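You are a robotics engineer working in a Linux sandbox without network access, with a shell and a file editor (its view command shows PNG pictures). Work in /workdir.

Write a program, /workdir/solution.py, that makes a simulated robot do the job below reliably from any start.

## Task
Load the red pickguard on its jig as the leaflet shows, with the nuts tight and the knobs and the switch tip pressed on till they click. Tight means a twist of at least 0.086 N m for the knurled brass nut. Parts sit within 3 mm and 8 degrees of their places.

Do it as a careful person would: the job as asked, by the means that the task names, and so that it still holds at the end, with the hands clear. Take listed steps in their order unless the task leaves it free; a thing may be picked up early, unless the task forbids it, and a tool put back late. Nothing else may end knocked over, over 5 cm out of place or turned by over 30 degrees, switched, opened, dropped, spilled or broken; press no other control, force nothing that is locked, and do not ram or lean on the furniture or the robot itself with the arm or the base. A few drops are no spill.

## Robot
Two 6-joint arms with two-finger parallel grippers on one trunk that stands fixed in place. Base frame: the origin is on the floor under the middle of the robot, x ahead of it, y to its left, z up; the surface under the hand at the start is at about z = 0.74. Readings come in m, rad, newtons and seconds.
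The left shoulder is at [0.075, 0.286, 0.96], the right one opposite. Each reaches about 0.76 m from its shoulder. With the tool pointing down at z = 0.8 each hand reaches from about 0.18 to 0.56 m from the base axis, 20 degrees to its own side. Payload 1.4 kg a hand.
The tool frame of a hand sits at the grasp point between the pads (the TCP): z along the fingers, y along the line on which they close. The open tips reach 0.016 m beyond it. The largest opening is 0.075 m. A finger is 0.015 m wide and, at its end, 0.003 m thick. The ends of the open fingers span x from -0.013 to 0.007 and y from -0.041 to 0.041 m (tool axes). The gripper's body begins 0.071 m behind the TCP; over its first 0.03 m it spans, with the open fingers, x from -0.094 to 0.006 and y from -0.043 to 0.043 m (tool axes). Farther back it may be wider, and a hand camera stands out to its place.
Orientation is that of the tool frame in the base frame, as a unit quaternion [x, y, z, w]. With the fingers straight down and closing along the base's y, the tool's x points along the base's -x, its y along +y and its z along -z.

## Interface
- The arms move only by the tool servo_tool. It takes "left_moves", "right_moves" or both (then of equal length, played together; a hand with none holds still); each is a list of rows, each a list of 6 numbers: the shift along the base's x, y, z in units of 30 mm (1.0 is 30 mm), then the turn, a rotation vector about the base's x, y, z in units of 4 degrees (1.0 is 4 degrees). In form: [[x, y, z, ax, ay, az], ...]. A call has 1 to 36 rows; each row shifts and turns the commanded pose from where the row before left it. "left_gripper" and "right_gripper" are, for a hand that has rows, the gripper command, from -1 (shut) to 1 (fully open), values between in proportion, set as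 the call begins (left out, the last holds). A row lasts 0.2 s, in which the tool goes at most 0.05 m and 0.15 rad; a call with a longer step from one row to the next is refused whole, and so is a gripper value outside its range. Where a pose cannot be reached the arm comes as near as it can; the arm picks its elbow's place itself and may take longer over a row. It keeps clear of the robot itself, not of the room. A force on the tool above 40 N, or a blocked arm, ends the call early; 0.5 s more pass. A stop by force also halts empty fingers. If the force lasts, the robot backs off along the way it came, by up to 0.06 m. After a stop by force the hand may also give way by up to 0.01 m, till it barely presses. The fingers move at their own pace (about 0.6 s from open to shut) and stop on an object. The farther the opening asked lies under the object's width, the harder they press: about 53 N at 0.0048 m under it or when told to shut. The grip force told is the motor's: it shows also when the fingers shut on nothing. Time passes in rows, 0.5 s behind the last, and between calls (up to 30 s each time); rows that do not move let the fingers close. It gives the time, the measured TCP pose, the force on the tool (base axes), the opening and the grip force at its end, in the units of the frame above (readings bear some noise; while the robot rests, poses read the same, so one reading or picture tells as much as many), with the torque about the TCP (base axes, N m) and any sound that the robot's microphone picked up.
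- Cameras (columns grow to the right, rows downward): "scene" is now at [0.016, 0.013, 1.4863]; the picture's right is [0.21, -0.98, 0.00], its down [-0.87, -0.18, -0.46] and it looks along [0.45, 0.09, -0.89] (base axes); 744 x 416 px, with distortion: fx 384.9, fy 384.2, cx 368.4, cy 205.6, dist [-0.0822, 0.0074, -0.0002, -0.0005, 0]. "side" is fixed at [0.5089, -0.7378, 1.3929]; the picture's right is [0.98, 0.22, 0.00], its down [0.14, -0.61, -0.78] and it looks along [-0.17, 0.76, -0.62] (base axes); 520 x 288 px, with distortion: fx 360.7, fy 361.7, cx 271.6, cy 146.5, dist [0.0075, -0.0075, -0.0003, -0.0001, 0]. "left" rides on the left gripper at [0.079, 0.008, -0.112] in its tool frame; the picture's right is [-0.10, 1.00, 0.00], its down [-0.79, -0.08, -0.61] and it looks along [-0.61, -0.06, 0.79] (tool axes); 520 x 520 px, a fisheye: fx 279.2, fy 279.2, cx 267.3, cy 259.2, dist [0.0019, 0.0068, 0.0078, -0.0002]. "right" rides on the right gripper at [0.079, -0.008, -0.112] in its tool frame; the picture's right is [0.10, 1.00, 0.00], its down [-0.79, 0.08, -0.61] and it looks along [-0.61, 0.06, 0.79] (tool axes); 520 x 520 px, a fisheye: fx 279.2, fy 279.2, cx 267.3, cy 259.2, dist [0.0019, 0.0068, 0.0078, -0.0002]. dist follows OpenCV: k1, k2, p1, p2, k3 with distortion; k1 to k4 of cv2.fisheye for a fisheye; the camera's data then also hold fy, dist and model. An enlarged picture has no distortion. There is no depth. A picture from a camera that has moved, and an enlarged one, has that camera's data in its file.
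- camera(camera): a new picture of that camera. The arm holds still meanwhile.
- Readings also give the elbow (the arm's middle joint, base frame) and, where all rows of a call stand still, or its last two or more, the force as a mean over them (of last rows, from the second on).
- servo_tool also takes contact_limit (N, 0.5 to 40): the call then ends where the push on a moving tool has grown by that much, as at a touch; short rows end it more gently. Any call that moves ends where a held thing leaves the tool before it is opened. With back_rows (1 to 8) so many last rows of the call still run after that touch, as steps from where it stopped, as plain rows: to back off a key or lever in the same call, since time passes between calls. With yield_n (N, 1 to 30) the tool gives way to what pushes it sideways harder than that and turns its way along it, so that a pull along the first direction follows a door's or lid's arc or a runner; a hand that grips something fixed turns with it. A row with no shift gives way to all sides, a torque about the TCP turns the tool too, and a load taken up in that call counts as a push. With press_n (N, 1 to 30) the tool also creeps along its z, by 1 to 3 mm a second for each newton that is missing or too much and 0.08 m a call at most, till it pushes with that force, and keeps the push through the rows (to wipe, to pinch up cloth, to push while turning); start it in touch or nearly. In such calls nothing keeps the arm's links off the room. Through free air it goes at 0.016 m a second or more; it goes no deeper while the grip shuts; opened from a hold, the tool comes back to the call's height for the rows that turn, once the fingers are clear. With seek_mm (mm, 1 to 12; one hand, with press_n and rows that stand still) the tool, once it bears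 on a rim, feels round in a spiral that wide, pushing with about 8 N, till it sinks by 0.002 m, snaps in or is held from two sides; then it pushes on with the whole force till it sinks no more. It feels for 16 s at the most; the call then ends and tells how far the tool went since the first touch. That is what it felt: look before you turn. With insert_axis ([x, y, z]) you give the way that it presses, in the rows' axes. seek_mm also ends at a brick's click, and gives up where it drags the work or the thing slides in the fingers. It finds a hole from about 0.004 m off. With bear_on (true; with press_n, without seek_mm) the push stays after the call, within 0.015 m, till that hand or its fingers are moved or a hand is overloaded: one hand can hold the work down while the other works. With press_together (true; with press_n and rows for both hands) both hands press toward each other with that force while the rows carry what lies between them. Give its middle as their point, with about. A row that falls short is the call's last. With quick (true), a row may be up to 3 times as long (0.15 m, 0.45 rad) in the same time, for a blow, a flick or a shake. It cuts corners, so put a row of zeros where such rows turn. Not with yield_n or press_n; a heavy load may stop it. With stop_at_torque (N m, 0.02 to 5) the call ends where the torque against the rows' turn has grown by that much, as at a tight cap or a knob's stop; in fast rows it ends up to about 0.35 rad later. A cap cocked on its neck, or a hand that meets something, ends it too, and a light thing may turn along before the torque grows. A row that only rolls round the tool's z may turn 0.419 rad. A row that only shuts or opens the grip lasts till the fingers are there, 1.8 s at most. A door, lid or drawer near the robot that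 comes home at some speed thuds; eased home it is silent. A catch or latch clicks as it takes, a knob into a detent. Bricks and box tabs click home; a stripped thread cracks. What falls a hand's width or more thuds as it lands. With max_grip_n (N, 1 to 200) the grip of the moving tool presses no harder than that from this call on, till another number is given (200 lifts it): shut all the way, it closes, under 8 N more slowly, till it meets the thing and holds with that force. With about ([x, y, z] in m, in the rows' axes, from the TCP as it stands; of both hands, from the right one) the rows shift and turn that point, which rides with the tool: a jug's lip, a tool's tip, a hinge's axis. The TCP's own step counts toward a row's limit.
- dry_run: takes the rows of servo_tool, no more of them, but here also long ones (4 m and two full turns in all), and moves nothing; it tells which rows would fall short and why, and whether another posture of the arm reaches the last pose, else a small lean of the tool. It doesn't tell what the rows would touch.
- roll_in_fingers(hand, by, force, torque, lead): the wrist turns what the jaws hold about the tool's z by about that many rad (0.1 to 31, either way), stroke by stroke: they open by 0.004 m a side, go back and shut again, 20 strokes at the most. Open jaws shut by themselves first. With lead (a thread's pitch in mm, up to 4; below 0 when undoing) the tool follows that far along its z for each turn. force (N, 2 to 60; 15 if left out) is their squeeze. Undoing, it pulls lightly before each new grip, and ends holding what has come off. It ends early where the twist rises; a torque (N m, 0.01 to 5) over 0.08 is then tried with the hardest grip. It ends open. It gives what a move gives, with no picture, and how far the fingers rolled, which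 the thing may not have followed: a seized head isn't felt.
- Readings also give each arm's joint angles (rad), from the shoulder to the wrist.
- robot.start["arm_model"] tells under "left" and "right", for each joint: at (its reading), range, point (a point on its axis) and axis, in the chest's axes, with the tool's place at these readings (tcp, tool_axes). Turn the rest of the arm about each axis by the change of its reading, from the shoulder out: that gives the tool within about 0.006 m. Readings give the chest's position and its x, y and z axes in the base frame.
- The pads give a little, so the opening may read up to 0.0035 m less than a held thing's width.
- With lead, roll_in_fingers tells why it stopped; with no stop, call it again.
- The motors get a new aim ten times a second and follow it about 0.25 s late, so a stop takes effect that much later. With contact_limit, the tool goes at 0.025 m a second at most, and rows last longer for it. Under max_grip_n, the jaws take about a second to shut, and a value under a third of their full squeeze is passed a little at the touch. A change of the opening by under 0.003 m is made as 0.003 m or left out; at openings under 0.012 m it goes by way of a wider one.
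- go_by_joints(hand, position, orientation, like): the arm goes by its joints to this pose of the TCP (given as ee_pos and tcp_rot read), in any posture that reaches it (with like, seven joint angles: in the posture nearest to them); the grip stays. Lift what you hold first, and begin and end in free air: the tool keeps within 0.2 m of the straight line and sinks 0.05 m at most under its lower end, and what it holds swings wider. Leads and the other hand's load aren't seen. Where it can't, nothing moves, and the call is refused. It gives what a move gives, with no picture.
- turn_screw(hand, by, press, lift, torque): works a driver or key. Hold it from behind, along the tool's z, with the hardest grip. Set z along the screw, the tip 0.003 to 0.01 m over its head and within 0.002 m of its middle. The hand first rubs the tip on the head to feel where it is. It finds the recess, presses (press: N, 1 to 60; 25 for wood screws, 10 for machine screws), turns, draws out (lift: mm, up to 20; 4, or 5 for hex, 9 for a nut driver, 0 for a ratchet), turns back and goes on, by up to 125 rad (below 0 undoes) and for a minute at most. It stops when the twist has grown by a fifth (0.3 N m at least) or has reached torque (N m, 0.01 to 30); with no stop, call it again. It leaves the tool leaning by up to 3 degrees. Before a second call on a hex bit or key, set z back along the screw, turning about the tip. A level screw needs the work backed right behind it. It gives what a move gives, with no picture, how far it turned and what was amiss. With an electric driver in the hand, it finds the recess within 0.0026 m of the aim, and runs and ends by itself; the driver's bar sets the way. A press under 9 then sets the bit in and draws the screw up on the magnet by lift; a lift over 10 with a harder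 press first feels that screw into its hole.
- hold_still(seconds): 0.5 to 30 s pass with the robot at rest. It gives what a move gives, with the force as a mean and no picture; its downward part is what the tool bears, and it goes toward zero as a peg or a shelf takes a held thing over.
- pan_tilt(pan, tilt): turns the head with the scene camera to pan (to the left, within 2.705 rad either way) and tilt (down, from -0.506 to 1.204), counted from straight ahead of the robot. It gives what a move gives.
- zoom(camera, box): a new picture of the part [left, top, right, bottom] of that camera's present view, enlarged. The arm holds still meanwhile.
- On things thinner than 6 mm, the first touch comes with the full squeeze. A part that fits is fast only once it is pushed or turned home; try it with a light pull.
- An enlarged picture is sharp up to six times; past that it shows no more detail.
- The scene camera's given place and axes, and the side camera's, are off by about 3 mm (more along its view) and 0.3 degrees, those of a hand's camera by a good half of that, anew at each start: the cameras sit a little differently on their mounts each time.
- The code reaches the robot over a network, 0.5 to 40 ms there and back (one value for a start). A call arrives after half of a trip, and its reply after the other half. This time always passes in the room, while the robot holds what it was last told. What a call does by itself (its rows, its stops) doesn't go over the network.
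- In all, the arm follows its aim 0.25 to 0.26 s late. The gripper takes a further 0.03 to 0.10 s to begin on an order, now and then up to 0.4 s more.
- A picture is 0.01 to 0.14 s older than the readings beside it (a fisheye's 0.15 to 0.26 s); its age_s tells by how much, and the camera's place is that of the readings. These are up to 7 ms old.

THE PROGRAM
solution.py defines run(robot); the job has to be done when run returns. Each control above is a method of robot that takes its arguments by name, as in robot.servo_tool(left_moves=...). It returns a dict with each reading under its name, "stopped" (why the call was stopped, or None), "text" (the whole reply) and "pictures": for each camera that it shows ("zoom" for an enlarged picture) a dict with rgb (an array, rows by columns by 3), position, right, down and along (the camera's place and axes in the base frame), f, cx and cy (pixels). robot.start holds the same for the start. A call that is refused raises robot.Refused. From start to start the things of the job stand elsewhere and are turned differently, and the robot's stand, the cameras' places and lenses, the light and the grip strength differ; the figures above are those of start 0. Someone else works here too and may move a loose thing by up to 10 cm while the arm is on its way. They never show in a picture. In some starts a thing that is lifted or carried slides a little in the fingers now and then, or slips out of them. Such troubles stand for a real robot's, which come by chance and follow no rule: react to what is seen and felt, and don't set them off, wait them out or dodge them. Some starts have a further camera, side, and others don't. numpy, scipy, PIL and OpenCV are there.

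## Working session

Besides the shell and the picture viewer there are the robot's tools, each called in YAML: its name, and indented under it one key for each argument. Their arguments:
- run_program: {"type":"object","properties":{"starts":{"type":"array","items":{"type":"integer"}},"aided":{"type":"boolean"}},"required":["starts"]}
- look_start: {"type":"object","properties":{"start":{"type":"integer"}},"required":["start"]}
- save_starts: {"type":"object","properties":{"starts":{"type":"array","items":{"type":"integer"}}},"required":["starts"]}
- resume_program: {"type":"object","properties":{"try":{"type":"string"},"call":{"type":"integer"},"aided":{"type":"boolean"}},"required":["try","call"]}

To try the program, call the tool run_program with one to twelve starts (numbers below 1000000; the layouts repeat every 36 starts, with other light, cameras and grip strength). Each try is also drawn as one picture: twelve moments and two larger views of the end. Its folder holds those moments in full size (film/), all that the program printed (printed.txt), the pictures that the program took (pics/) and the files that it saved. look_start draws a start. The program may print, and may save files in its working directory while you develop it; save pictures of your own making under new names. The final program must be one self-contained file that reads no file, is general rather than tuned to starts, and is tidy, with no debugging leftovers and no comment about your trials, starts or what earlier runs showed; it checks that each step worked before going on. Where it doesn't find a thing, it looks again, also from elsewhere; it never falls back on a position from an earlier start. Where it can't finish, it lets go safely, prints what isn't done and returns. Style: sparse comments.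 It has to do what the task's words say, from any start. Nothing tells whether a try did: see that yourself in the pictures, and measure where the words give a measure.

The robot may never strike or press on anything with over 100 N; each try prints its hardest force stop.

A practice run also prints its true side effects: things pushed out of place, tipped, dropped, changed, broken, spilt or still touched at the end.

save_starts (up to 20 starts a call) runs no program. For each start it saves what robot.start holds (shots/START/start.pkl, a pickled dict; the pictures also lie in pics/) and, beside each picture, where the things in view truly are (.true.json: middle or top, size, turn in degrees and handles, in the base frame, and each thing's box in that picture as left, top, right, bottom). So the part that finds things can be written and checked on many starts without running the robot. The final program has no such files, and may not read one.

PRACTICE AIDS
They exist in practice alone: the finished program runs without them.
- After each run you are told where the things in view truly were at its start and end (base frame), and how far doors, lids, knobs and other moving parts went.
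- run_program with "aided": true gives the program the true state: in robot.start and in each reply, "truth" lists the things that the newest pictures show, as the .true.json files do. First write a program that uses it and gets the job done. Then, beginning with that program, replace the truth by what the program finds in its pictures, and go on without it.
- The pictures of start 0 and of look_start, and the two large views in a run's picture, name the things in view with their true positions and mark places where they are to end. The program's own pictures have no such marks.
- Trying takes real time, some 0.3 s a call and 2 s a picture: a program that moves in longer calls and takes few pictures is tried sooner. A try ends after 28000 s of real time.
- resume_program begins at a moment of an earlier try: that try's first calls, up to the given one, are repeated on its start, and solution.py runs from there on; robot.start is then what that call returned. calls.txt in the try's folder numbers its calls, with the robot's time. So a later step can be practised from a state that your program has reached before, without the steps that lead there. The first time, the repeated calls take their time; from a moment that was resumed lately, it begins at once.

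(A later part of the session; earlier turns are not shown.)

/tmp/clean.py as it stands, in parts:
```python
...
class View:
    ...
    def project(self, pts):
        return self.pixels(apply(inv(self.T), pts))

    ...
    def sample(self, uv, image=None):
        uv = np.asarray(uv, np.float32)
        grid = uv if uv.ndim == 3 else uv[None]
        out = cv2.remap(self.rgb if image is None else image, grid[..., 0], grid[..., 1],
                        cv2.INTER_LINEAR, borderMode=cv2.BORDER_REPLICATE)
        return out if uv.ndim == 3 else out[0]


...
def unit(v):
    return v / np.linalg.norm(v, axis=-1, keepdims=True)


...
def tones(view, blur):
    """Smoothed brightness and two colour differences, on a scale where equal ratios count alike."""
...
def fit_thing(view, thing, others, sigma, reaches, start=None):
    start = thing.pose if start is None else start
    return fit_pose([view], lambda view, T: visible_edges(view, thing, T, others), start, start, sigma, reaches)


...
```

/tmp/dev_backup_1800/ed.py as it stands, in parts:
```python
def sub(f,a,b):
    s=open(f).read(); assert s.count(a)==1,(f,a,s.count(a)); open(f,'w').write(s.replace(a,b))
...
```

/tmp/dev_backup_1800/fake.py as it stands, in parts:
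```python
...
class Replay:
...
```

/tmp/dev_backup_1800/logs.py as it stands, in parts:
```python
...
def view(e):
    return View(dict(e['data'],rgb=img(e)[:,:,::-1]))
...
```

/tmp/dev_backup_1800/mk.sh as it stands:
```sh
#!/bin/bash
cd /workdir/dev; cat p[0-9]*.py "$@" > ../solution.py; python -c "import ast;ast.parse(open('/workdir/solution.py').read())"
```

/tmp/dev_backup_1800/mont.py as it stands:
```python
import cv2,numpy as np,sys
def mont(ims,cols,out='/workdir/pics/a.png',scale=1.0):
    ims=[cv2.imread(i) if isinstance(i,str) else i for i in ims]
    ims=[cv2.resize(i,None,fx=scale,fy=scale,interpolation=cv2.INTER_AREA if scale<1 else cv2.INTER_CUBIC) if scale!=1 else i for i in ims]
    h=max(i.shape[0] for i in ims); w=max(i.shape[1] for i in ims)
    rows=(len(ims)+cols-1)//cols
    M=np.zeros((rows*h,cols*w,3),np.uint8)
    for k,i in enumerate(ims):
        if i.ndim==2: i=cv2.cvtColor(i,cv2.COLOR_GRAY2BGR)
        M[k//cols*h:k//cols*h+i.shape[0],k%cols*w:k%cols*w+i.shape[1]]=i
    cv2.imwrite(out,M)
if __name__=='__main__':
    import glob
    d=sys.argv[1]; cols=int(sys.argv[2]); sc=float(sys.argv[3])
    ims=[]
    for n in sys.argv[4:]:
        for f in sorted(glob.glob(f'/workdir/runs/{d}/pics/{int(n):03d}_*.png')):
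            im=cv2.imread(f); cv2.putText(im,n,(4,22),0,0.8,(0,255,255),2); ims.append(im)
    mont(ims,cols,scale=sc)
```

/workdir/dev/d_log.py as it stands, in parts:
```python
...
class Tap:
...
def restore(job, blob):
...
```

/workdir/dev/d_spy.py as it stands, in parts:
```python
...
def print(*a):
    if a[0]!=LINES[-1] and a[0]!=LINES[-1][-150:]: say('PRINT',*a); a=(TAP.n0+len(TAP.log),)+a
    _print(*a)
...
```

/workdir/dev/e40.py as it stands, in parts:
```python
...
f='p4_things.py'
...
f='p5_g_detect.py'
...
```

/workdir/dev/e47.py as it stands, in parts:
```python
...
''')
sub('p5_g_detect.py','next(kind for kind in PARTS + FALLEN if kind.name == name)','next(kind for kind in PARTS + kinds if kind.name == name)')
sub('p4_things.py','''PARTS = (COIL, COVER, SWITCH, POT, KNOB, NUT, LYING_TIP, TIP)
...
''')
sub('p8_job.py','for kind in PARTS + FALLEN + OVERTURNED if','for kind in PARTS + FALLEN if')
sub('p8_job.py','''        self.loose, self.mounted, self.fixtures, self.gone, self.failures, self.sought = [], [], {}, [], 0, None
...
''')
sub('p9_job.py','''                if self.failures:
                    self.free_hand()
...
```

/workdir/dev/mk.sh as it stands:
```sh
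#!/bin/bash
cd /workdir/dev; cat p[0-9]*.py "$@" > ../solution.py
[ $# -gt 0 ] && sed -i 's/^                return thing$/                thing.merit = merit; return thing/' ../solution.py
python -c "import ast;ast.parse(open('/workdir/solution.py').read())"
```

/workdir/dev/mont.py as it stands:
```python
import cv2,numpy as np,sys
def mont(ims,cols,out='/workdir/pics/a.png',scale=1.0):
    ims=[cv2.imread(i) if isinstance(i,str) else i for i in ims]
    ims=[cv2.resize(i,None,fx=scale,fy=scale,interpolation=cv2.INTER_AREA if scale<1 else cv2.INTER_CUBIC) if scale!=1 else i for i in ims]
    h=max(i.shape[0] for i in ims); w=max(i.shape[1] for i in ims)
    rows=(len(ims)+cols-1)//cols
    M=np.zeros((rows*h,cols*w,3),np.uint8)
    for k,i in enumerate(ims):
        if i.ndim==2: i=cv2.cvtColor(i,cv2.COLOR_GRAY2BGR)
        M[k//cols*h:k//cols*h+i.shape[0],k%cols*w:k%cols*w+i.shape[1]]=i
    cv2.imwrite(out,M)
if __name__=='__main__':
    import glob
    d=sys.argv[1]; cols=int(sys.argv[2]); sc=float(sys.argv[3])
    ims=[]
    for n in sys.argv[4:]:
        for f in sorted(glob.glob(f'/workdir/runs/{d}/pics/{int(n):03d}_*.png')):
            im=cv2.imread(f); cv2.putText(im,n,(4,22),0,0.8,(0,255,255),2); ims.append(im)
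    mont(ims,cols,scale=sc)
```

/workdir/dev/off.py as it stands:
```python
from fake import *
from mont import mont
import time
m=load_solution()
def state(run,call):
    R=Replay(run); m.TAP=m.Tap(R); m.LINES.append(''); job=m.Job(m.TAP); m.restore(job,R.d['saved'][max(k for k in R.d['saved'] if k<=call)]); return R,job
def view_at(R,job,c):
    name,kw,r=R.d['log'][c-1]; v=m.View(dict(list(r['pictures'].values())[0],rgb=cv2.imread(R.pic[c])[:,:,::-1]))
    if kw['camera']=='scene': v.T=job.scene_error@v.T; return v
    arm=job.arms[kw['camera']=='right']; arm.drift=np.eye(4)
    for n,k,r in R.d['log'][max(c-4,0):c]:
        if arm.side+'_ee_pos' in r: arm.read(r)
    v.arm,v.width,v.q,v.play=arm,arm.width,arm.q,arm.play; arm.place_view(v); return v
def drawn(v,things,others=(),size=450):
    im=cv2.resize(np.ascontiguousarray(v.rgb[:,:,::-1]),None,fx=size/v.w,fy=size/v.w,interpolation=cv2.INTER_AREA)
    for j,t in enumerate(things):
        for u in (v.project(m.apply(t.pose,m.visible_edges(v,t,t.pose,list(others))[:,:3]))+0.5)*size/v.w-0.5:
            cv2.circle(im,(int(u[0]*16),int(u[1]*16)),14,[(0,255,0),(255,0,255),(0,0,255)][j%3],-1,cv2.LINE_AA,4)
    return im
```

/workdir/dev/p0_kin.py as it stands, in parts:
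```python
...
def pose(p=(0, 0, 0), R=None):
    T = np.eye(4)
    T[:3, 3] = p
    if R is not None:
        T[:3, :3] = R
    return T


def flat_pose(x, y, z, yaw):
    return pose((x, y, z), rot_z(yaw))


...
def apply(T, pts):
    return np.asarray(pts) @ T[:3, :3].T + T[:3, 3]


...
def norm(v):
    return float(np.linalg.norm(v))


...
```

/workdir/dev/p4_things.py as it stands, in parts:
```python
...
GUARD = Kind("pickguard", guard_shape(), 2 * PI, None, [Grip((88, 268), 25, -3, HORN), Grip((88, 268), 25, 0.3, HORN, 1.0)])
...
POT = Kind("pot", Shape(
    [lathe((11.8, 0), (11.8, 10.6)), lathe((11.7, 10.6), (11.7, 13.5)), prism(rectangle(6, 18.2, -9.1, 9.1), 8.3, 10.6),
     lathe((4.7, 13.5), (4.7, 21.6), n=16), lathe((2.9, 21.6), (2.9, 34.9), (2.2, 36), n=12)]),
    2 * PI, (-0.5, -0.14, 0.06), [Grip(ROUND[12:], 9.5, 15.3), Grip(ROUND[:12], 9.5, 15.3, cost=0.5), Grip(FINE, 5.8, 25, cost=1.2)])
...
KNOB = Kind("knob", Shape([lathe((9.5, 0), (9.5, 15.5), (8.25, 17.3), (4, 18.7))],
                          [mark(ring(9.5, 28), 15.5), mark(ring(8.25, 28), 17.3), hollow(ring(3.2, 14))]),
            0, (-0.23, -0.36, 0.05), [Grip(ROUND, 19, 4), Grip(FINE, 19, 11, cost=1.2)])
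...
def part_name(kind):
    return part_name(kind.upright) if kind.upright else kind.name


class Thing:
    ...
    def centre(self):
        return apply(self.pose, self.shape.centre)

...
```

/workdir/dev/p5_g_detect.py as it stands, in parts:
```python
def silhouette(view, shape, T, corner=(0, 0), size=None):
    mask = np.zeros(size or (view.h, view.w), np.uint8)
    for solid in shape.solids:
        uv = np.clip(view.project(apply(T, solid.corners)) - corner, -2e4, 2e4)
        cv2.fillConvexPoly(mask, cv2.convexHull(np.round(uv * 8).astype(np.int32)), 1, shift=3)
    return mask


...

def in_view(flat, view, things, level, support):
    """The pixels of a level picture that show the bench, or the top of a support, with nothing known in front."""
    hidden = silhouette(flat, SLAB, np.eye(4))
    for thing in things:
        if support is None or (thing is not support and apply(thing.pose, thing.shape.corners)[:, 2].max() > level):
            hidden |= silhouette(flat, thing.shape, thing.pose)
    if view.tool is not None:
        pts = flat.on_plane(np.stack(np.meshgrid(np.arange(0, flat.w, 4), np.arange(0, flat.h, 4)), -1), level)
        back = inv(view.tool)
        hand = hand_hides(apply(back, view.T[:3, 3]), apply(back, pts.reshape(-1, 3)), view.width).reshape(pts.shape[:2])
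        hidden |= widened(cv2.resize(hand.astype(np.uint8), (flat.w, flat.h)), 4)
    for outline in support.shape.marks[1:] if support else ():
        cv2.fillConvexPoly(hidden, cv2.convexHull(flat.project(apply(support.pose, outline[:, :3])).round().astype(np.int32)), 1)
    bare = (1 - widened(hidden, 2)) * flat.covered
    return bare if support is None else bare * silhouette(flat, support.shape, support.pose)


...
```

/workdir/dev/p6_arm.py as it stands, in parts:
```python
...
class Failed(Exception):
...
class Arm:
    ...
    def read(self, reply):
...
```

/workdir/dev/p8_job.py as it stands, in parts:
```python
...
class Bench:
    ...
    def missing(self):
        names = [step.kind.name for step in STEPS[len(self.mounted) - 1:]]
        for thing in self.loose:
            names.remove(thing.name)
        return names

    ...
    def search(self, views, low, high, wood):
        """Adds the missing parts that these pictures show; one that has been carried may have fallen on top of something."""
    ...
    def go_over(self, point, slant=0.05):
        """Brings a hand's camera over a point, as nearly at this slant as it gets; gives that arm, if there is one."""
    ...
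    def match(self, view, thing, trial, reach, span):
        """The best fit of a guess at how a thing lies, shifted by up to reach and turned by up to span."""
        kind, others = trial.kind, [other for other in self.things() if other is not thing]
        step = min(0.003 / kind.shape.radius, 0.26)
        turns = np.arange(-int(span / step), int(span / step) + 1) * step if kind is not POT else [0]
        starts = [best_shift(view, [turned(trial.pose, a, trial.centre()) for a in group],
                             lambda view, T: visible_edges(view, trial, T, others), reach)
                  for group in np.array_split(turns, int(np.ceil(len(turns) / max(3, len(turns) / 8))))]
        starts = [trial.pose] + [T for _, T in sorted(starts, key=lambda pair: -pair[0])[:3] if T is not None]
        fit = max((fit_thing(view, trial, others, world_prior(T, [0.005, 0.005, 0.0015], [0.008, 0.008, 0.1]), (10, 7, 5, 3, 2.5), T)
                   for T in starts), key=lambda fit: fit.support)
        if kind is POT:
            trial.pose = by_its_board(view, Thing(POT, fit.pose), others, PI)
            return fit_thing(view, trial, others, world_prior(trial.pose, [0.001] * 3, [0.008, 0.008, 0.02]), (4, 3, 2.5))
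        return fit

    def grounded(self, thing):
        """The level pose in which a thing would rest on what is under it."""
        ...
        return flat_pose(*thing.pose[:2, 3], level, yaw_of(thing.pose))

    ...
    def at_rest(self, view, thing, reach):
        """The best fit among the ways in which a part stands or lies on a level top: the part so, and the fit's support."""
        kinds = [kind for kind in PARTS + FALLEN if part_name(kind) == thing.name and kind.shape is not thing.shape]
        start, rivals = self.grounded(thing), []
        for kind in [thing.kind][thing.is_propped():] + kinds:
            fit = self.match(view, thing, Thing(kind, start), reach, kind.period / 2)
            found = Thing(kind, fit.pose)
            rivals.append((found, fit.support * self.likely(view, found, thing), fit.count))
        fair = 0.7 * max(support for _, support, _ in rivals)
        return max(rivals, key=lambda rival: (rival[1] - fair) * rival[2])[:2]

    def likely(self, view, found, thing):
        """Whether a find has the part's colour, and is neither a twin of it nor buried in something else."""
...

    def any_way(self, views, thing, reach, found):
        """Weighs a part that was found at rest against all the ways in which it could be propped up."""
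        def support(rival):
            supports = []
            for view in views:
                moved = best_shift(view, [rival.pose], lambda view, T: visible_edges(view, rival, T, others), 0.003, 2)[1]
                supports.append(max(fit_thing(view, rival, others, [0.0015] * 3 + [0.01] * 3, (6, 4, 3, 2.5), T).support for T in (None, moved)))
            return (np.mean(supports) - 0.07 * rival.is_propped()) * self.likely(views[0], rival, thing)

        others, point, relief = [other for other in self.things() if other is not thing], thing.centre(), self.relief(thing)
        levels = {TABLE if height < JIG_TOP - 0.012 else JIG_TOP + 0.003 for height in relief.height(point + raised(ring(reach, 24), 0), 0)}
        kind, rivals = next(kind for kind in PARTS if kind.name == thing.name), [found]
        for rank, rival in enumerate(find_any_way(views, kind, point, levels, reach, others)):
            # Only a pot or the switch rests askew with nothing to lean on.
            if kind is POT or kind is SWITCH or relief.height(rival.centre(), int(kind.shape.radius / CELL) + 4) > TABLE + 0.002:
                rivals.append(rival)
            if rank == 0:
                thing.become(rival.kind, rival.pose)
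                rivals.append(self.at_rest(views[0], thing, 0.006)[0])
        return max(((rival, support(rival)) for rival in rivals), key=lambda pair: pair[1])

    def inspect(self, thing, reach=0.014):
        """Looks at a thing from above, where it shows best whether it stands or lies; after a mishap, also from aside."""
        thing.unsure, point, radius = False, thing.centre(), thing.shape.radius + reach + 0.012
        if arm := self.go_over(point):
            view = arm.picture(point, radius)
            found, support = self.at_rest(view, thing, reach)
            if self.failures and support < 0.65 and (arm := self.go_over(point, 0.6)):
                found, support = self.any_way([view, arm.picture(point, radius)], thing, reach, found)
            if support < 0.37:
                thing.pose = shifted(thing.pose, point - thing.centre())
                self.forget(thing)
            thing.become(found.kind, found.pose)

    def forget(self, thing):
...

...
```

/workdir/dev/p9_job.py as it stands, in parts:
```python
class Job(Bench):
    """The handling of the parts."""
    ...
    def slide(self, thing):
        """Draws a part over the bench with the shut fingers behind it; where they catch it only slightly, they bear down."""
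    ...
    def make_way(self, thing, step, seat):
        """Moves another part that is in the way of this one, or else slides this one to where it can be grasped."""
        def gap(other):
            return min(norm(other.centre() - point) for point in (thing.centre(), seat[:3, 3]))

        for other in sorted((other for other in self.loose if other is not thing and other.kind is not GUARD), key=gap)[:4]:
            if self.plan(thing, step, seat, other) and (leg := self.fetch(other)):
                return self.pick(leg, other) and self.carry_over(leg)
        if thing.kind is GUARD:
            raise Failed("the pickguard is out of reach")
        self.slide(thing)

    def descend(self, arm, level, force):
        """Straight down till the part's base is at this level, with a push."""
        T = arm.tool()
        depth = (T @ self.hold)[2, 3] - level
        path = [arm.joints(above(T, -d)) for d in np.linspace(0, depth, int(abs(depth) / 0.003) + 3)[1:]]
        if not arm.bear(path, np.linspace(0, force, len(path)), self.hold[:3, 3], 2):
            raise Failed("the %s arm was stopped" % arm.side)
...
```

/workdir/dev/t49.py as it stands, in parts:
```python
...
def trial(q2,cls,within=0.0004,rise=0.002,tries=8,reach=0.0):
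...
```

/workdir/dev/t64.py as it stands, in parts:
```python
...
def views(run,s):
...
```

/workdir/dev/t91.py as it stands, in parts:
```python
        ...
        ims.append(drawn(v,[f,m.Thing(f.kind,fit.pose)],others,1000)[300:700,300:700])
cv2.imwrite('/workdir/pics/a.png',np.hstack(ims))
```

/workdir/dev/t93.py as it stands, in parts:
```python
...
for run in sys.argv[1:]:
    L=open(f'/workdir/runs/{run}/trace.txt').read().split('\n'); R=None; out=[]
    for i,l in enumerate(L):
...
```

```bash
cd /workdir/dev && cat > t94.py <<'E'
from off import *
import numpy as np,re,sys
def cues(view,thing):
    base,*_,top=m.apply(thing.pose,thing.shape.corners).reshape(4,-1,3).mean(1)
    inner=cv2.erode(m.silhouette(view,thing.shape,thing.pose),np.ones((13,13),np.uint8))>0
    grey=m.tones(view,0.7)[...,0]
    slopes=(cv2.Sobel(grey,-1,1,0)+1j*cv2.Sobel(grey,-1,0,1))[inner]
    stripes=np.sum(slopes**2)/np.sum(np.abs(slopes)**2)
    axis=complex(*(view.project(top)-view.project(base)))
    along=-(stripes*(abs(axis)/axis)**2).real
    facing=m.unit(top-base)@m.unit(base-view.T[:3,3])
    low=lambda p: np.percentile(view.sample(view.project(p+np.mgrid[-2:3,-2:3,-2:3].reshape(3,-1).T*0.0008),grey),25)-view.arm.wood[0]
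    return 'face %.2f along %.2f coh %.2f dark %.2f'%(facing,along,abs(stripes),low(base if facing>0 else top))
ims=[]
for run in sys.argv[1:]:
    L=open(f'/workdir/runs/{run}/trace.txt').read().split('\n'); R=None; seen=set()
    for i,l in enumerate(L):
        if ' at_rest ' not in l or 'knob' not in l: continue
        b=int(l.split()[0])
        if b in seen: continue
        seen.add(b)
        if R is None: R=Replay(run)
        if R.d['log'][b-1][0]!='zoom': continue
        m.TAP=m.Tap(R); m.LINES.append(''); job=m.Job(m.TAP)
        try: m.restore(job,R.d['saved'][max(k for k in R.d['saved'] if k<=b)])
        except Exception as e: print(run,'restore',repr(e)[:50]); break
        old=re.sub(r'\s+',' ',l.split('(0)')[1]); p=np.array(eval(re.search(r'\[.*?\]',old).group()))/1000
        same=sorted([t for t in job.loose if t.name=='knob'],key=lambda t:np.linalg.norm(t.centre()-p))
        if same and (np.linalg.norm(same[0].centre()-p)<0.03 or 'knob' not in job.missing()): job.loose.remove(same[0])
        t=m.Thing(m.KNOB,m.flat_pose(p[0],p[1],0.74,0)); job.loose.append(t)
        v=view_at(R,job,b); out=[]; fs=[]
        for kind in [k for k in m.PARTS+m.FALLEN if m.part_name(k)=='knob']:
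            fit=job.match(v,t,m.Thing(kind,job.grounded(t)),0.012,kind.period/2); f=m.Thing(kind,fit.pose); fs.append(f)
            out.append('%.2f %s'%(fit.support,cues(v,f)))
        print(len(ims),run[4:],b,' | '.join(out),flush=True)
        uv=v.project(fs[0].centre()); h=int(0.022/np.linalg.norm(fs[0].centre()-v.T[:3,3])*v.f[0])
        im=cv2.resize(cv2.getRectSubPix(np.ascontiguousarray(v.rgb[:,:,::-1]),(2*h,2*h),tuple(map(float,uv))),(150,150)); cv2.putText(im,str(len(ims)),(2,14),0,0.5,(0,255,255),1); ims.append(im)
while len(ims)%9: ims.append(np.zeros_like(ims[0]))
cv2.imwrite('/workdir/pics/a.png',np.vstack([np.hstack(ims[i:i+9]) for i in range(0,len(ims),9)]))
E
timeout 560 python t94.py 045_start59 045_start252 044_start23 042_start188 041_start151 041_start152 041_start149 041_start125 041_start146 2>&1 | sed 's/face //g;s/along /a/g;s/coh /c/g;s/dark /d/g' | cut -c1-170
```

```text
0 start59 1521 0.45 -0.99 a0.76 c0.91 d-0.32 | 0.60 -0.01 a-0.92 c0.92 d-0.96 | 0.38 0.99 a0.74 c0.89 d-0.32
1 start59 1524 0.49 -0.85 a0.42 c0.42 d0.10 | 0.62 0.52 a0.43 c0.43 d-1.70 | 0.38 0.83 a0.42 c0.43 d0.10
2 start59 1548 0.46 -1.00 a-0.64 c0.97 d0.08 | 0.48 -0.02 a0.97 c0.97 d-0.60 | 0.47 1.00 a-0.63 c0.96 d0.18
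3 start59 1551 0.41 -0.84 a0.01 c0.08 d0.11 | 0.56 0.46 a0.16 c0.16 d-1.70 | 0.28 0.82 a0.06 c0.24 d0.16
4 start59 1577 0.50 -1.00 a0.59 c0.97 d-0.03 | 0.50 -0.02 a-0.96 c0.97 d-0.46 | 0.47 1.00 a0.18 c0.93 d-0.03
5 start59 1580 0.40 -0.83 a0.09 c0.25 d0.04 | 0.55 0.48 a0.24 c0.25 d-1.69 | 0.32 0.80 a0.07 c0.22 d0.03
6 start59 1605 0.52 -1.00 a0.27 c0.97 d0.07 | 0.51 -0.07 a-0.89 c0.90 d-0.76 | 0.49 1.00 a0.24 c0.94 d0.07
7 start59 1608 0.41 -0.83 a0.09 c0.25 d0.08 | 0.56 0.48 a0.25 c0.25 d-1.67 | 0.28 0.81 a0.10 c0.27 d0.08
8 start59 1633 0.50 -1.00 a0.39 c0.97 d-0.03 | 0.48 -0.01 a-0.96 c0.97 d-0.47 | 0.47 1.00 a0.30 c0.94 d0.09
9 start59 1636 0.41 -0.83 a0.09 c0.26 d0.04 | 0.55 0.49 a0.25 c0.25 d-1.70 | 0.33 0.80 a0.01 c0.13 d-0.00
10 start59 1948 0.44 -1.00 a-0.95 c0.98 d-0.03 | 0.54 -0.02 a0.95 c0.95 d-0.66 | 0.43 1.00 a-0.92 c0.98 d-0.04
11 start59 1951 0.49 -0.83 a0.08 c0.09 d0.08 | 0.55 0.56 a0.13 c0.13 d-1.71 | 0.34 0.80 a0.10 c0.10 d0.07
12 start59 1980 0.61 -1.00 a0.00 c0.31 d0.37 | 0.34 -0.04 a-0.21 c0.31 d-0.31 | 0.43 1.00 a0.12 c0.33 d0.39
13 start59 1983 0.58 -0.83 a-0.34 c0.41 d-0.08 | 0.33 -0.59 a-0.30 c0.42 d-0.57 | 0.39 0.81 a-0.31 c0.38 d-0.09
14 start59 2068 0.37 -1.00 a-0.22 c0.28 d-0.21 | 0.31 -0.01 a0.06 c0.25 d-0.44 | 0.39 1.00 a-0.24 c0.25 d-0.17
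15 start59 2083 0.40 -1.00 a-0.08 c0.25 d-0.16 | 0.32 -0.06 a0.12 c0.15 d-0.44 | 0.41 1.00 a-0.25 c0.31 d-0.15
16 start59 2086 0.54 -0.84 a-0.61 c0.70 d-0.09 | 0.36 -0.59 a-0.48 c0.53 d-0.65 | 0.33 0.81 a-0.59 c0.67 d-0.20
17 start59 2089 0.38 -1.00 a-0.24 c0.24 d-0.15 | 0.34 -0.05 a0.18 c0.21 d-0.50 | 0.40 1.00 a-0.18 c0.18 d-0.15
18 start59 2092 0.60 -0.84 a-0.43 c0.53 d-0.04 | 0.36 -0.59 a-0.36 c0.48 d-0.64 | 0.38 0.81 a-0.40 c0.50 d-0.22
19 start252 1296 0.58 -1.00 a-0.16 c0.26 d-0.10 | 0.35 -0.01 a0.24 c0.43 d-0.50 | 0.41 1.00 a-0.08 c0.13 d-0.09
20 start252 1299 0.59 -0.82 a-0.16 c0.34 d0.06 | 0.31 -0.62 a-0.07 c0.32 d-0.62 | 0.38 0.79 a-0.14 c0.32 d0.02
21 start23 1604 0.50 -1.00 a-0.05 c0.10 d-0.05 | 0.43 0.01 a-0.36 c0.39 d-0.40 | 0.33 0.99 a-0.08 c0.15 d-0.04
22 start188 1409 0.57 -1.00 a0.15 c0.28 d-0.16 | 0.33 -0.06 a-0.13 c0.13 d-0.51 | 0.33 1.00 a-0.09 c0.34 d-0.17
23 start188 1412 0.61 -0.83 a-0.35 c0.46 d0.07 | 0.35 -0.59 a-0.35 c0.43 d-0.51 | 0.41 0.81 a-0.30 c0.43 d-0.07
24 start151 1199 0.57 -1.00 a0.17 c0.25 d-0.19 | 0.32 -0.02 a-0.08 c0.08 d-0.54 | 0.27 1.00 a0.07 c0.08 d-0.25
25 start151 1202 0.58 -0.84 a-0.13 c0.22 d-0.19 | 0.36 -0.58 a-0.11 c0.25 d-0.69 | 0.42 0.82 a-0.10 c0.19 d-0.27
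26 start151 1250 0.45 -1.00 a-0.51 c0.88 d-0.25 | 0.48 0.00 a0.90 c0.90 d-0.96 | 0.40 1.00 a-0.48 c0.86 d-0.37
27 start151 1274 0.61 -1.00 a-0.08 c0.15 d-0.08 | 0.31 -0.01 a0.14 c0.14 d-0.50 | 0.44 1.00 a-0.19 c0.29 d-0.07
28 start152 1500 0.64 -1.00 a0.20 c0.24 d0.04 | 0.33 -0.01 a0.17 c0.27 d-0.86 | 0.43 1.00 a0.20 c0.27 d-0.11
29 start152 1503 0.64 -0.82 a-0.09 c0.18 d-0.09 | 0.39 -0.65 a-0.57 c0.59 d0.03 | 0.46 0.79 a-0.04 c0.15 d0.02
30 start149 1446 0.40 -1.00 a-0.29 c0.29 d-0.17 | 0.31 -0.04 a-0.10 c0.11 d-0.76 | 0.39 1.00 a-0.28 c0.28 d-0.17
31 start149 1449 0.59 -0.85 a-0.42 c0.58 d0.01 | 0.34 -0.57 a-0.32 c0.48 d-0.63 | 0.37 0.83 a-0.33 c0.51 d-0.12
32 start125 1576 0.69 -1.00 a-0.07 c0.10 d0.09 | 0.36 -0.04 a0.17 c0.19 d-0.95 | 0.46 1.00 a-0.07 c0.22 d0.11
33 start146 1413 0.44 -1.00 a0.45 c0.92 d0.12 | 0.50 -0.10 a0.85 c0.85 d-0.63 | 0.38 1.00 a0.46 c0.89 d0.10
34 start146 1416 0.42 -0.84 a-0.87 c0.87 d0.14 | 0.59 -0.01 a0.88 c0.88 d-0.61 | 0.36 0.82 a-0.86 c0.86 d-0.20
35 start146 1419 0.53 -1.00 a-0.22 c0.22 d-0.13 | 0.30 -0.05 a0.40 c0.41 d-0.48 | 0.35 0.99 a-0.35 c0.35 d-0.13
36 start146 1422 0.56 -0.84 a-0.23 c0.41 d-0.06 | 0.32 -0.57 a-0.15 c0.44 d-0.58 | 0.38 0.82 a-0.22 c0.39 d-0.16
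37 start146 1443 0.36 -1.00 a0.20 c0.21 d-0.09 | 0.30 -0.03 a-0.35 c0.35 d-0.57 | 0.43 1.00 a0.13 c0.16 d-0.09
38 start146 1446 0.49 -0.82 a-0.49 c0.57 d0.02 | 0.29 -0.63 a-0.40 c0.52 d-0.01 | 0.30 0.80 a-0.45 c0.57 d0.02
39 start146 1449 0.40 -1.00 a0.85 c0.86 d0.05 | 0.45 -0.05 a-0.86 c0.86 d-0.36 | 0.36 1.00 a0.77 c0.86 d0.00
40 start146 1452 0.41 -0.84 a0.04 c0.51 d-0.19 | 0.58 0.40 a0.42 c0.42 d-1.63 | 0.34 0.82 a0.06 c0.48 d-0.31
41 start146 1493 0.45 -1.00 a-0.81 c0.82 d-0.12 | 0.50 -0.04 a0.77 c0.77 d-0.53 | 0.40 1.00 a-0.74 c0.76 d-0.10
42 start146 1496 0.38 -0.85 a0.22 c0.62 d-0.06 | 0.58 -0.50 a0.59 c0.59 d-0.53 | 0.35 0.82 a0.20 c0.60 d-0.05
43 start146 1521 0.44 -1.00 a-0.79 c0.81 d-0.09 | 0.49 -0.05 a0.77 c0.77 d-0.77 | 0.46 1.00 a-0.72 c0.80 d-0.11
44 start146 1524 0.42 -0.84 a0.15 c0.62 d-0.08 | 0.60 -0.49 a0.59 c0.59 d-0.51 | 0.37 0.82 a0.13 c0.60 d-0.10
45 start146 1548 0.48 -1.00 a-0.69 c0.78 d-0.03 | 0.49 -0.05 a0.77 c0.77 d-0.74 | 0.48 1.00 a-0.68 c0.77 d-0.03
46 start146 1551 0.41 -0.85 a0.16 c0.63 d-0.07 | 0.59 -0.49 a0.60 c0.60 d-0.49 | 0.35 0.82 a0.14 c0.62 d-0.10
47 start146 1572 0.44 -1.00 a-0.76 c0.76 d0.15 | 0.49 -0.04 a0.70 c0.71 d-0.76 | 0.38 1.00 a-0.73 c0.74 d0.12
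48 start146 1575 0.41 -0.84 a0.26 c0.66 d0.03 | 0.58 -0.51 a0.65 c0.65 d-0.47 | 0.37 0.82 a0.22 c0.61 d0.02
49 start146 1588 0.43 -1.00 a-0.71 c0.72 d0.01 | 0.43 -0.04 a0.58 c0.58 d-0.76 | 0.38 1.00 a-0.72 c0.72 d0.02
50 start146 1591 0.40 -0.84 a0.16 c0.42 d0.04 | 0.57 -0.50 a0.44 c0.44 d-0.49 | 0.34 0.82 a0.13 c0.37 d0.04
51 start146 1594 0.53 -1.00 a-0.21 c0.21 d-0.17 | 0.30 -0.02 a-0.01 c0.18 d-0.66 | 0.35 1.00 a-0.34 c0.34 d-0.18
52 start146 1597 0.55 -0.84 a-0.22 c0.40 d-0.10 | 0.29 -0.58 a-0.27 c0.38 d-0.60 | 0.35 0.82 a-0.19 c0.39 d-0.19
53 start146 1657 0.45 -1.00 a-0.70 c0.72 d0.03 | 0.46 -0.05 a0.70 c0.70 d-0.74 | 0.45 1.00 a-0.68 c0.69 d0.01
54 start146 1660 0.37 -0.84 a0.22 c0.68 d-0.07 | 0.58 -0.49 a0.65 c0.65 d-0.54 | 0.35 0.82 a0.17 c0.62 d-0.09
55 start146 1731 0.48 -1.00 a-0.23 c0.96 d0.07 | 0.58 -0.01 a0.96 c0.96 d-0.56 | 0.45 1.00 a-0.23 c0.95 d0.07
56 start146 1734 0.39 -0.81 a-0.69 c0.92 d0.12 | 0.61 -0.32 a0.90 c0.90 d-0.80 | 0.31 0.79 a-0.69 c0.92 d-0.60
57 start146 1755 0.62 -1.00 a0.19 c0.19 d0.10 | 0.35 -0.05 a-0.09 c0.16 d-0.55 | 0.39 1.00 a0.11 c0.13 d0.10
58 start146 1758 0.60 -0.85 a-0.39 c0.39 d0.03 | 0.32 -0.56 a-0.29 c0.29 d-0.48 | 0.40 0.83 a-0.37 c0.37 d-0.09
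```

View /workdir/pics/a.png

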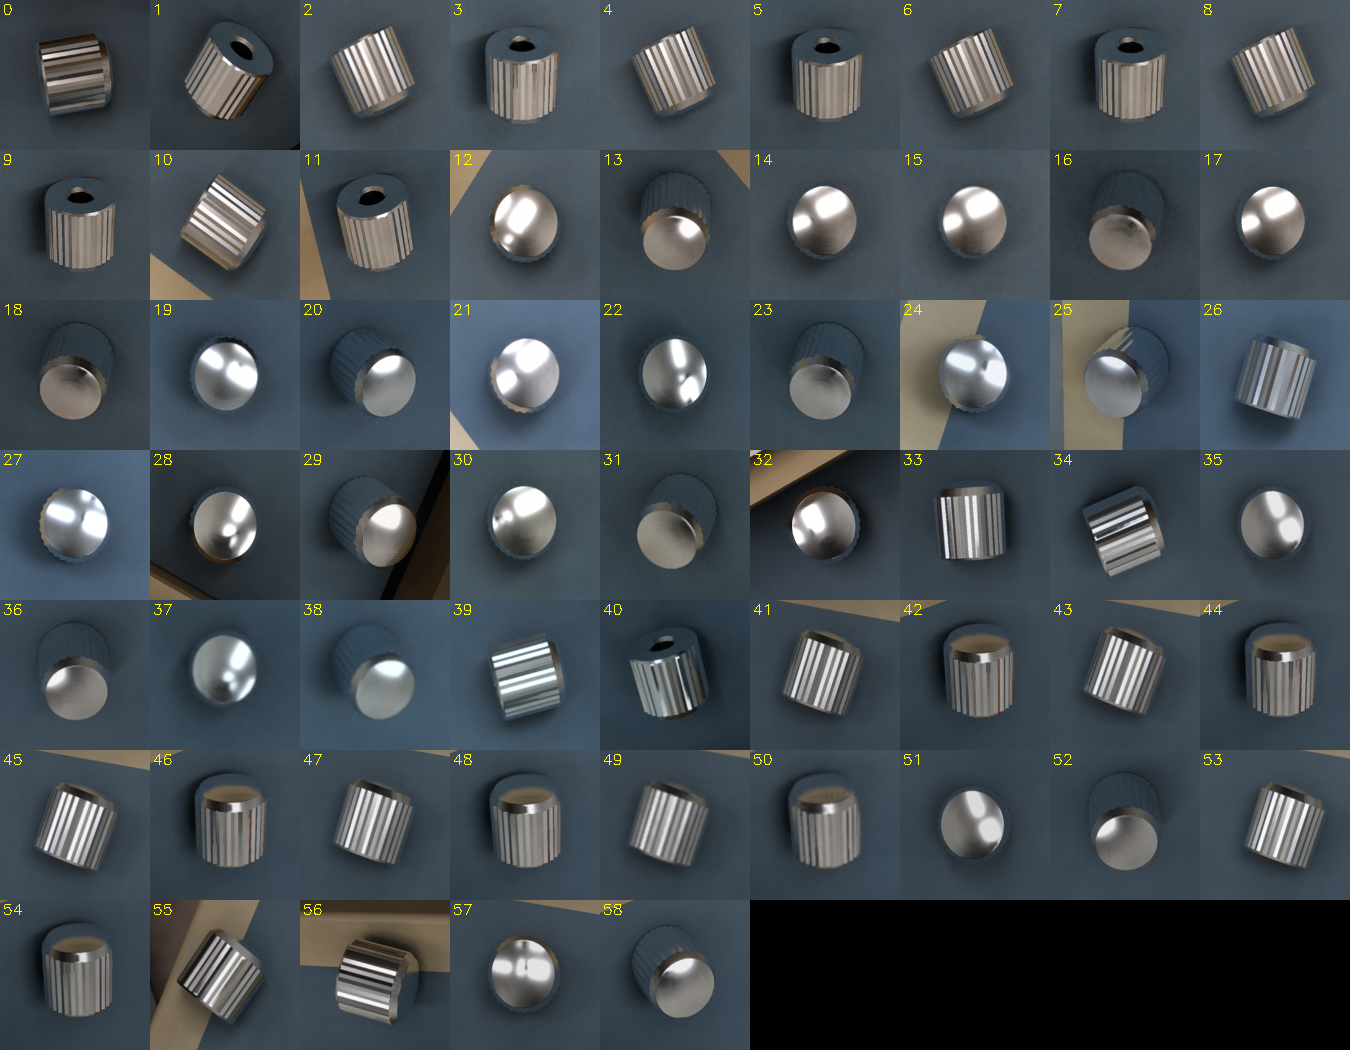

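```bash
cd /workdir/dev && python - <<'E'
from ed import *
sub('p5_g_detect.py','def in_view(','''def unlike_knob(view, thing):
    """Whether the stripes of a knob's knurl, or the dark bore under it, show otherwise than they would in this pose."""
    if thing.name != KNOB.name:
        return False
    base, *_, top = apply(thing.pose, thing.shape.corners).reshape(4, -1, 3).mean(1)
    facing, grey = unit(top - base) @ unit(base - view.T[:3, 3]), tones(view, 0.7)[..., 0]
    inner = cv2.erode(silhouette(view, thing.shape, thing.pose), np.ones((13, 13), np.uint8)) > 0
    slopes = (cv2.Sobel(grey, -1, 1, 0) + 1j * cv2.Sobel(grey, -1, 0, 1))[inner]
    stripes = -np.sum(slopes ** 2) / (np.sum(np.abs(slopes) ** 2) + 1e-9)
    if abs(facing) < 0.35:
        return (stripes * np.exp(-2j * np.angle(complex(*(view.project(top) - view.project(base)))))).real < 0.35
    middle = view.project((base if facing > 0 else top) + np.mgrid[-2:3, -2:3, -2:3].reshape(3, -1).T * 0.0008)
    dark = np.percentile(view.sample(middle, grey), 25) < view.arm.wood[0] - 1.1
    return dark != (facing > 0) or (abs(facing) > 0.93 and abs(stripes) > 0.55)


def in_view(''')
sub('p8_job.py','''        starts = [trial.pose] + [T for _, T in sorted(starts, key=lambda pair: -pair[0])[:3] if T is not None]
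''','''        starts = [T for _, T in sorted(starts, key=lambda pair: -pair[0]) if T is not None]
        starts = [trial.pose] + sorted(starts, key=lambda T: unlike_knob(view, Thing(kind, T)))[:3]
''')
sub('p8_job.py','''                   for T in starts), key=lambda fit: fit.support)
        if kind is POT:''','''                   for T in starts), key=lambda fit: fit.support - 0.2 * unlike_knob(view, Thing(kind, fit.pose)))
        if kind is POT:''')
sub('p8_job.py','''            rivals.append((found, fit.support * self.likely(view, found, thing), fit.count))''','''            rivals.append((found, fit.support * self.likely(view, found, thing) - 0.2 * unlike_knob(view, found), fit.count))''')
sub('p8_job.py','''                supports.append(max(fit_thing(view, rival, others, [0.0015] * 3 + [0.01] * 3, (6, 4, 3, 2.5), T).support for T in (None, moved)))
''','''                fits = (fit_thing(view, rival, others, [0.0015] * 3 + [0.01] * 3, (6, 4, 3, 2.5), T) for T in (None, moved))
                supports.append(max(fit.support for fit in fits) - 0.2 * unlike_knob(view, rival))
''')
sub('p9_job.py','''        if thing.kind is GUARD:
            raise Failed("the pickguard is out of reach")
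        self.slide(thing)
''','''        if thing.kind is GUARD:
            raise Failed("the pickguard is out of reach")
        try:
            self.slide(thing)
        except Failed:
            # What can't be got at again and again may have been mistaken for the part.
            if self.failures % 2 and thing in self.loose:
                self.forget(thing)
            raise
''')
E
./mk.sh d_log.py d_spy.py d_main.py; cat > t95.py <<'E'
from off import *
import numpy as np,re,sys
ims=[]
for run in sys.argv[1:]:
    L=open(f'/workdir/runs/{run}/trace.txt').read().split('\n'); R=None; seen=set()
    for i,l in enumerate(L):
        if ' at_rest ' not in l or 'knob' not in l: continue
        b=int(l.split()[0])
        if b in seen: continue
        seen.add(b)
        if R is None: R=Replay(run)
        if R.d['log'][b-1][0]!='zoom': continue
        m.TAP=m.Tap(R); m.LINES.append(''); job=m.Job(m.TAP)
        m.restore(job,R.d['saved'][max(k for k in R.d['saved'] if k<=b)])
        old=re.sub(r'\s+',' ',l.split('(0)')[1]); p=np.array(eval(re.search(r'\[.*?\]',old).group()))/1000
        same=sorted([t for t in job.loose if t.name=='knob'],key=lambda t:np.linalg.norm(t.centre()-p))
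        if same and (np.linalg.norm(same[0].centre()-p)<0.03 or 'knob' not in job.missing()): job.loose.remove(same[0])
        t=m.Thing(m.KNOB,m.flat_pose(p[0],p[1],0.74,0)); job.loose.append(t)
        v=view_at(R,job,b); f,s=job.at_rest(v,t,0.014)
        uv=v.project(f.centre()); h=int(0.022/np.linalg.norm(f.centre()-v.T[:3,3])*v.f[0])
        im=cv2.resize(cv2.getRectSubPix(np.ascontiguousarray(v.rgb[:,:,::-1]),(2*h,2*h),tuple(map(float,uv))),(150,150))
        base,*_,top=m.apply(f.pose,f.shape.corners).reshape(4,-1,3).mean(1)
        a,c=[tuple(((v.project(x)-uv)/h*75+75).astype(int).tolist()) for x in (base,top)]
        cv2.arrowedLine(im,a,c,(0,255,0),2); cv2.putText(im,'%d %s %.2f'%(len(ims),['up','lie','down'][f.kind.name.count('lying')],s),(2,14),0,0.5,(0,255,255),1); ims.append(im)
while len(ims)%10: ims.append(np.zeros_like(ims[0]))
cv2.imwrite('/workdir/pics/a.png',np.vstack([np.hstack(ims[i:i+10]) for i in range(0,len(ims),10)]))
E
timeout 560 python t95.py 045_start59 045_start252 044_start23 042_start188 041_start151 041_start152 041_start149 041_start125 041_start146 2>&1 | tail -5
```

```text
(no output)
```

View /workdir/pics/a.png

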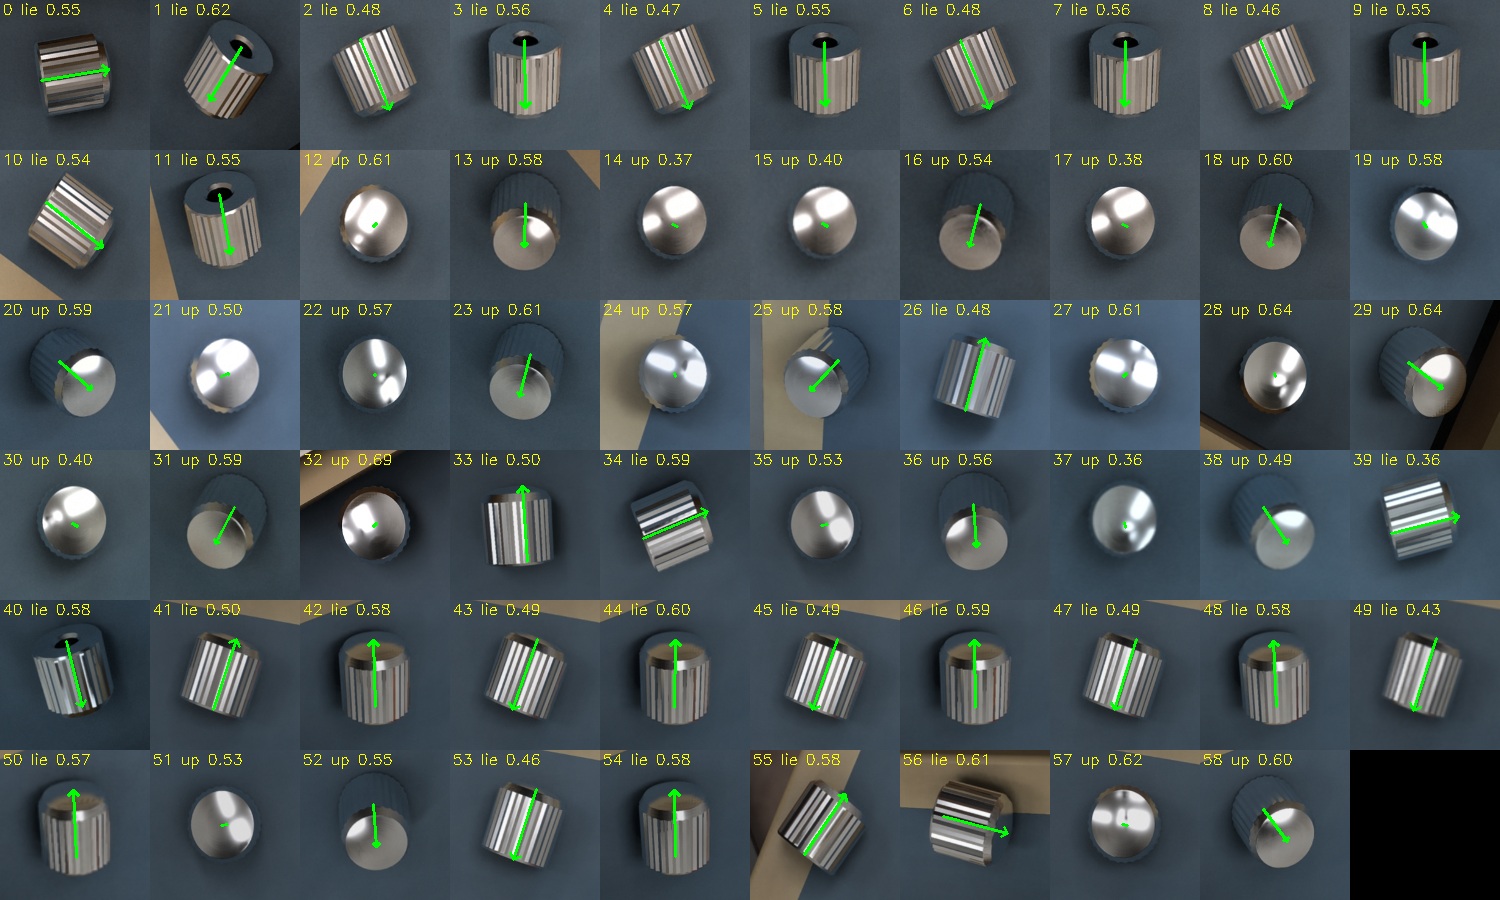

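```bash
cd /workdir/dev && python - <<'E'
from ed import *
sub('p8_job.py','''                rivals.append(self.at_rest(views[0], thing, 0.006)[0])''','''                rivals += [self.at_rest(view, thing, 0.006)[0] for view in views]''')
sub('p8_job.py','''            if self.failures and support < 0.65 and (arm := self.go_over(point, 0.6)):''','''            if support < (0.65 if self.failures else 0.45) and (arm := self.go_over(point, 0.6)):''')
sub('p8_job.py','''where it shows best whether it stands or lies; after a mishap, also from aside.''','''where it shows best whether it stands or lies; when in doubt, also from aside.''')
E
./mk.sh d_log.py d_spy.py d_main.py; (timeout 570 python t92.py 045_start59 045_start58 > /tmp/a.txt 2>&1 &  timeout 570 python t92.py 041_start146 045_start252 045_start55 045_start56 > /tmp/b.txt 2>&1; wait); cat /tmp/a.txt /tmp/b.txt | cut -c5-170
```

```text
start59 1524  lying knob [575.0, -100.4, 748.4] tilt 0 sup 0.55 => lying knob [574.3, -99.8, 749.2] tilt 0 0.59
start59 1551  knob [425.3, -240.5, 749.6] tilt 0 sup 0.44 => lying knob [427.8, -240.7, 748.4] tilt 0 0.50
start59 1580  knob [425.7, -241.8, 750.0] tilt 0 sup 0.48 => lying knob [426.3, -241.3, 749.7] tilt 0 0.51
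start59 1608  knob [426.3, -240.9, 749.6] tilt 0 sup 0.47 => lying knob [428.9, -241.1, 748.6] tilt 0 0.52
start59 1636  knob [426.8, -241.3, 749.6] tilt 0 sup 0.46 => lying knob [429.3, -240.8, 748.5] tilt 0 0.52
start59 1951  lying knob [426.5, -311.7, 749.1] tilt 0 sup 0.53 => lying knob [428.4, -311.5, 749.2] tilt 0 0.55
start59 1983  knob [330.5, 198.6, 748.5] tilt 0 sup 0.61 => knob [330.1, 197.9, 749.3] tilt 0 0.60
start59 2086  knob [433.8, -167.7, 749.1] tilt 0 sup 0.48 => knob [433.9, -167.6, 749.1] tilt 0 0.48
start59 2092  knob [433.9, -168.1, 749.2] tilt 0 sup 0.49 => knob [434.1, -167.0, 749.1] tilt 0 0.50
start58 1513  PROPPED switch tip [281.2, 91.7, 755.8] tilt 170 sup 0.60 => lying switch tip [284.6, 89.9, 776.0] tilt 0 0.32
start58 1530  PROPPED switch tip [280.3, 87.0, 760.7] tilt 88 sup 0.57 => PROPPED switch tip [280.5, 86.8, 762.6] tilt 85 0.58
start58 1547  PROPPED switch tip [281.1, 90.2, 754.2] tilt 6 sup 0.66 => PROPPED switch tip [280.3, 87.4, 760.5] tilt 86 0.54
start58 1564  PROPPED switch tip [283.1, 80.8, 758.8] tilt 93 sup 0.56 => lying switch tip [281.6, 89.1, 776.0] tilt 0 0.36
start58 1581  PROPPED switch tip [283.0, 86.0, 763.4] tilt 92 sup 0.60 => switch tip [281.7, 90.5, 778.5] tilt 0 0.38
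start58 1598  PROPPED switch tip [283.0, 90.4, 764.7] tilt 89 sup 0.47 => PROPPED switch tip [280.4, 87.2, 762.9] tilt 81 0.54
start58 1613  PROPPED switch tip [282.8, 79.2, 761.2] tilt 92 sup 0.59 => lying switch tip [283.6, 90.5, 776.0] tilt 0 0.36
start146 618  switch [491.0, 128.2, 792.8] tilt 0 sup 0.63 => switch [491.9, 128.0, 791.8] tilt 0 0.63
start146 1416  lying knob [392.3, 23.1, 741.3] tilt 0 sup 0.44 => lying knob [394.7, 23.9, 749.8] tilt 0 0.55
start146 1422  knob [452.3, -87.1, 749.7] tilt 0 sup 0.55 => knob [452.3, -87.1, 749.7] tilt 0 0.55
start146 1446  lying lying knob [450.1, -86.0, 746.6] tilt 0 sup 0.38 => knob [450.1, -86.0, 749.2] tilt 0 0.43
start146 1452  lying knob [392.1, 24.4, 746.3] tilt 0 sup 0.40 => lying knob [393.6, 24.7, 748.6] tilt 0 0.48
start146 1496  knob [279.8, 337.2, 750.6] tilt 0 sup 0.43 => lying knob [278.8, 338.0, 749.9] tilt 0 0.54
start146 1524  knob [279.0, 335.6, 751.0] tilt 0 sup 0.39 => lying knob [280.3, 336.7, 749.4] tilt 0 0.55
start146 1551  lying knob [279.7, 336.7, 749.6] tilt 0 sup 0.42 => lying knob [281.1, 337.4, 749.3] tilt 0 0.53
start146 1575  knob [283.3, 335.0, 749.5] tilt 0 sup 0.37 => lying knob [283.6, 335.5, 748.7] tilt 0 0.52
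start146 1591  PROPPED knob [282.8, 335.0, 751.6] tilt 17 sup 0.37 => lying knob [283.4, 335.6, 748.7] tilt 0 0.44
start146 1597  knob [451.9, -87.7, 749.6] tilt 0 sup 0.54 => knob [451.9, -87.7, 749.7] tilt 0 0.54
start146 1660  knob [282.9, 332.6, 749.6] tilt 0 sup 0.42 => lying knob [283.5, 335.2, 748.7] tilt 0 0.52
start146 1734  lying knob [262.8, 149.8, 749.7] tilt 0 sup 0.60 => lying knob [263.1, 149.0, 749.0] tilt 0 0.60
start146 1758  knob [281.1, 335.9, 749.8] tilt 0 sup 0.61 => knob [281.0, 335.7, 748.9] tilt 0 0.61
start252 1299  knob [252.8, -180.5, 749.7] tilt 0 sup 0.59 => knob [252.8, -180.5, 749.7] tilt 0 0.59
start55 1036  nut [659.9, -266.6, 742.7] tilt 0 sup 0.56 => nut [659.5, -267.0, 743.9] tilt 0 0.58
start55 1068  nut [667.3, -269.7, 742.9] tilt 0 sup 0.58 => nut [667.3, -270.0, 743.6] tilt 0 0.59
start55 1101  nut [673.8, -267.8, 742.9] tilt 0 sup 0.55 => nut [673.8, -267.8, 742.9] tilt 0 0.55
start55 1133  nut [680.1, -268.0, 743.0] tilt 0 sup 0.56 => nut [680.1, -268.0, 743.0] tilt 0 0.56
start55 1166  nut [688.2, -270.8, 743.0] tilt 0 sup 0.57 => nut [688.3, -270.8, 743.0] tilt 0 0.56
start55 1201  nut [694.0, -272.2, 743.0] tilt 0 sup 0.56 => nut [694.0, -272.2, 743.0] tilt 0 0.56
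start56 688  nut [467.9, -55.0, 742.9] tilt 0 sup 0.57 => nut [467.9, -55.0, 742.9] tilt 0 0.57
start56 728  nut [467.7, -57.9, 742.8] tilt 0 sup 0.56 => nut [467.7, -57.7, 743.1] tilt 0 0.57
start56 767  nut [467.3, -57.4, 743.1] tilt 0 sup 0.58 => nut [467.3, -57.4, 743.1] tilt 0 0.58
start56 800  nut [467.7, -58.6, 742.9] tilt 0 sup 0.58 => nut [467.7, -58.6, 742.9] tilt 0 0.58
start56 834  nut [467.5, -58.4, 742.9] tilt 0 sup 0.57 => nut [467.5, -58.4, 742.8] tilt 0 0.57
```

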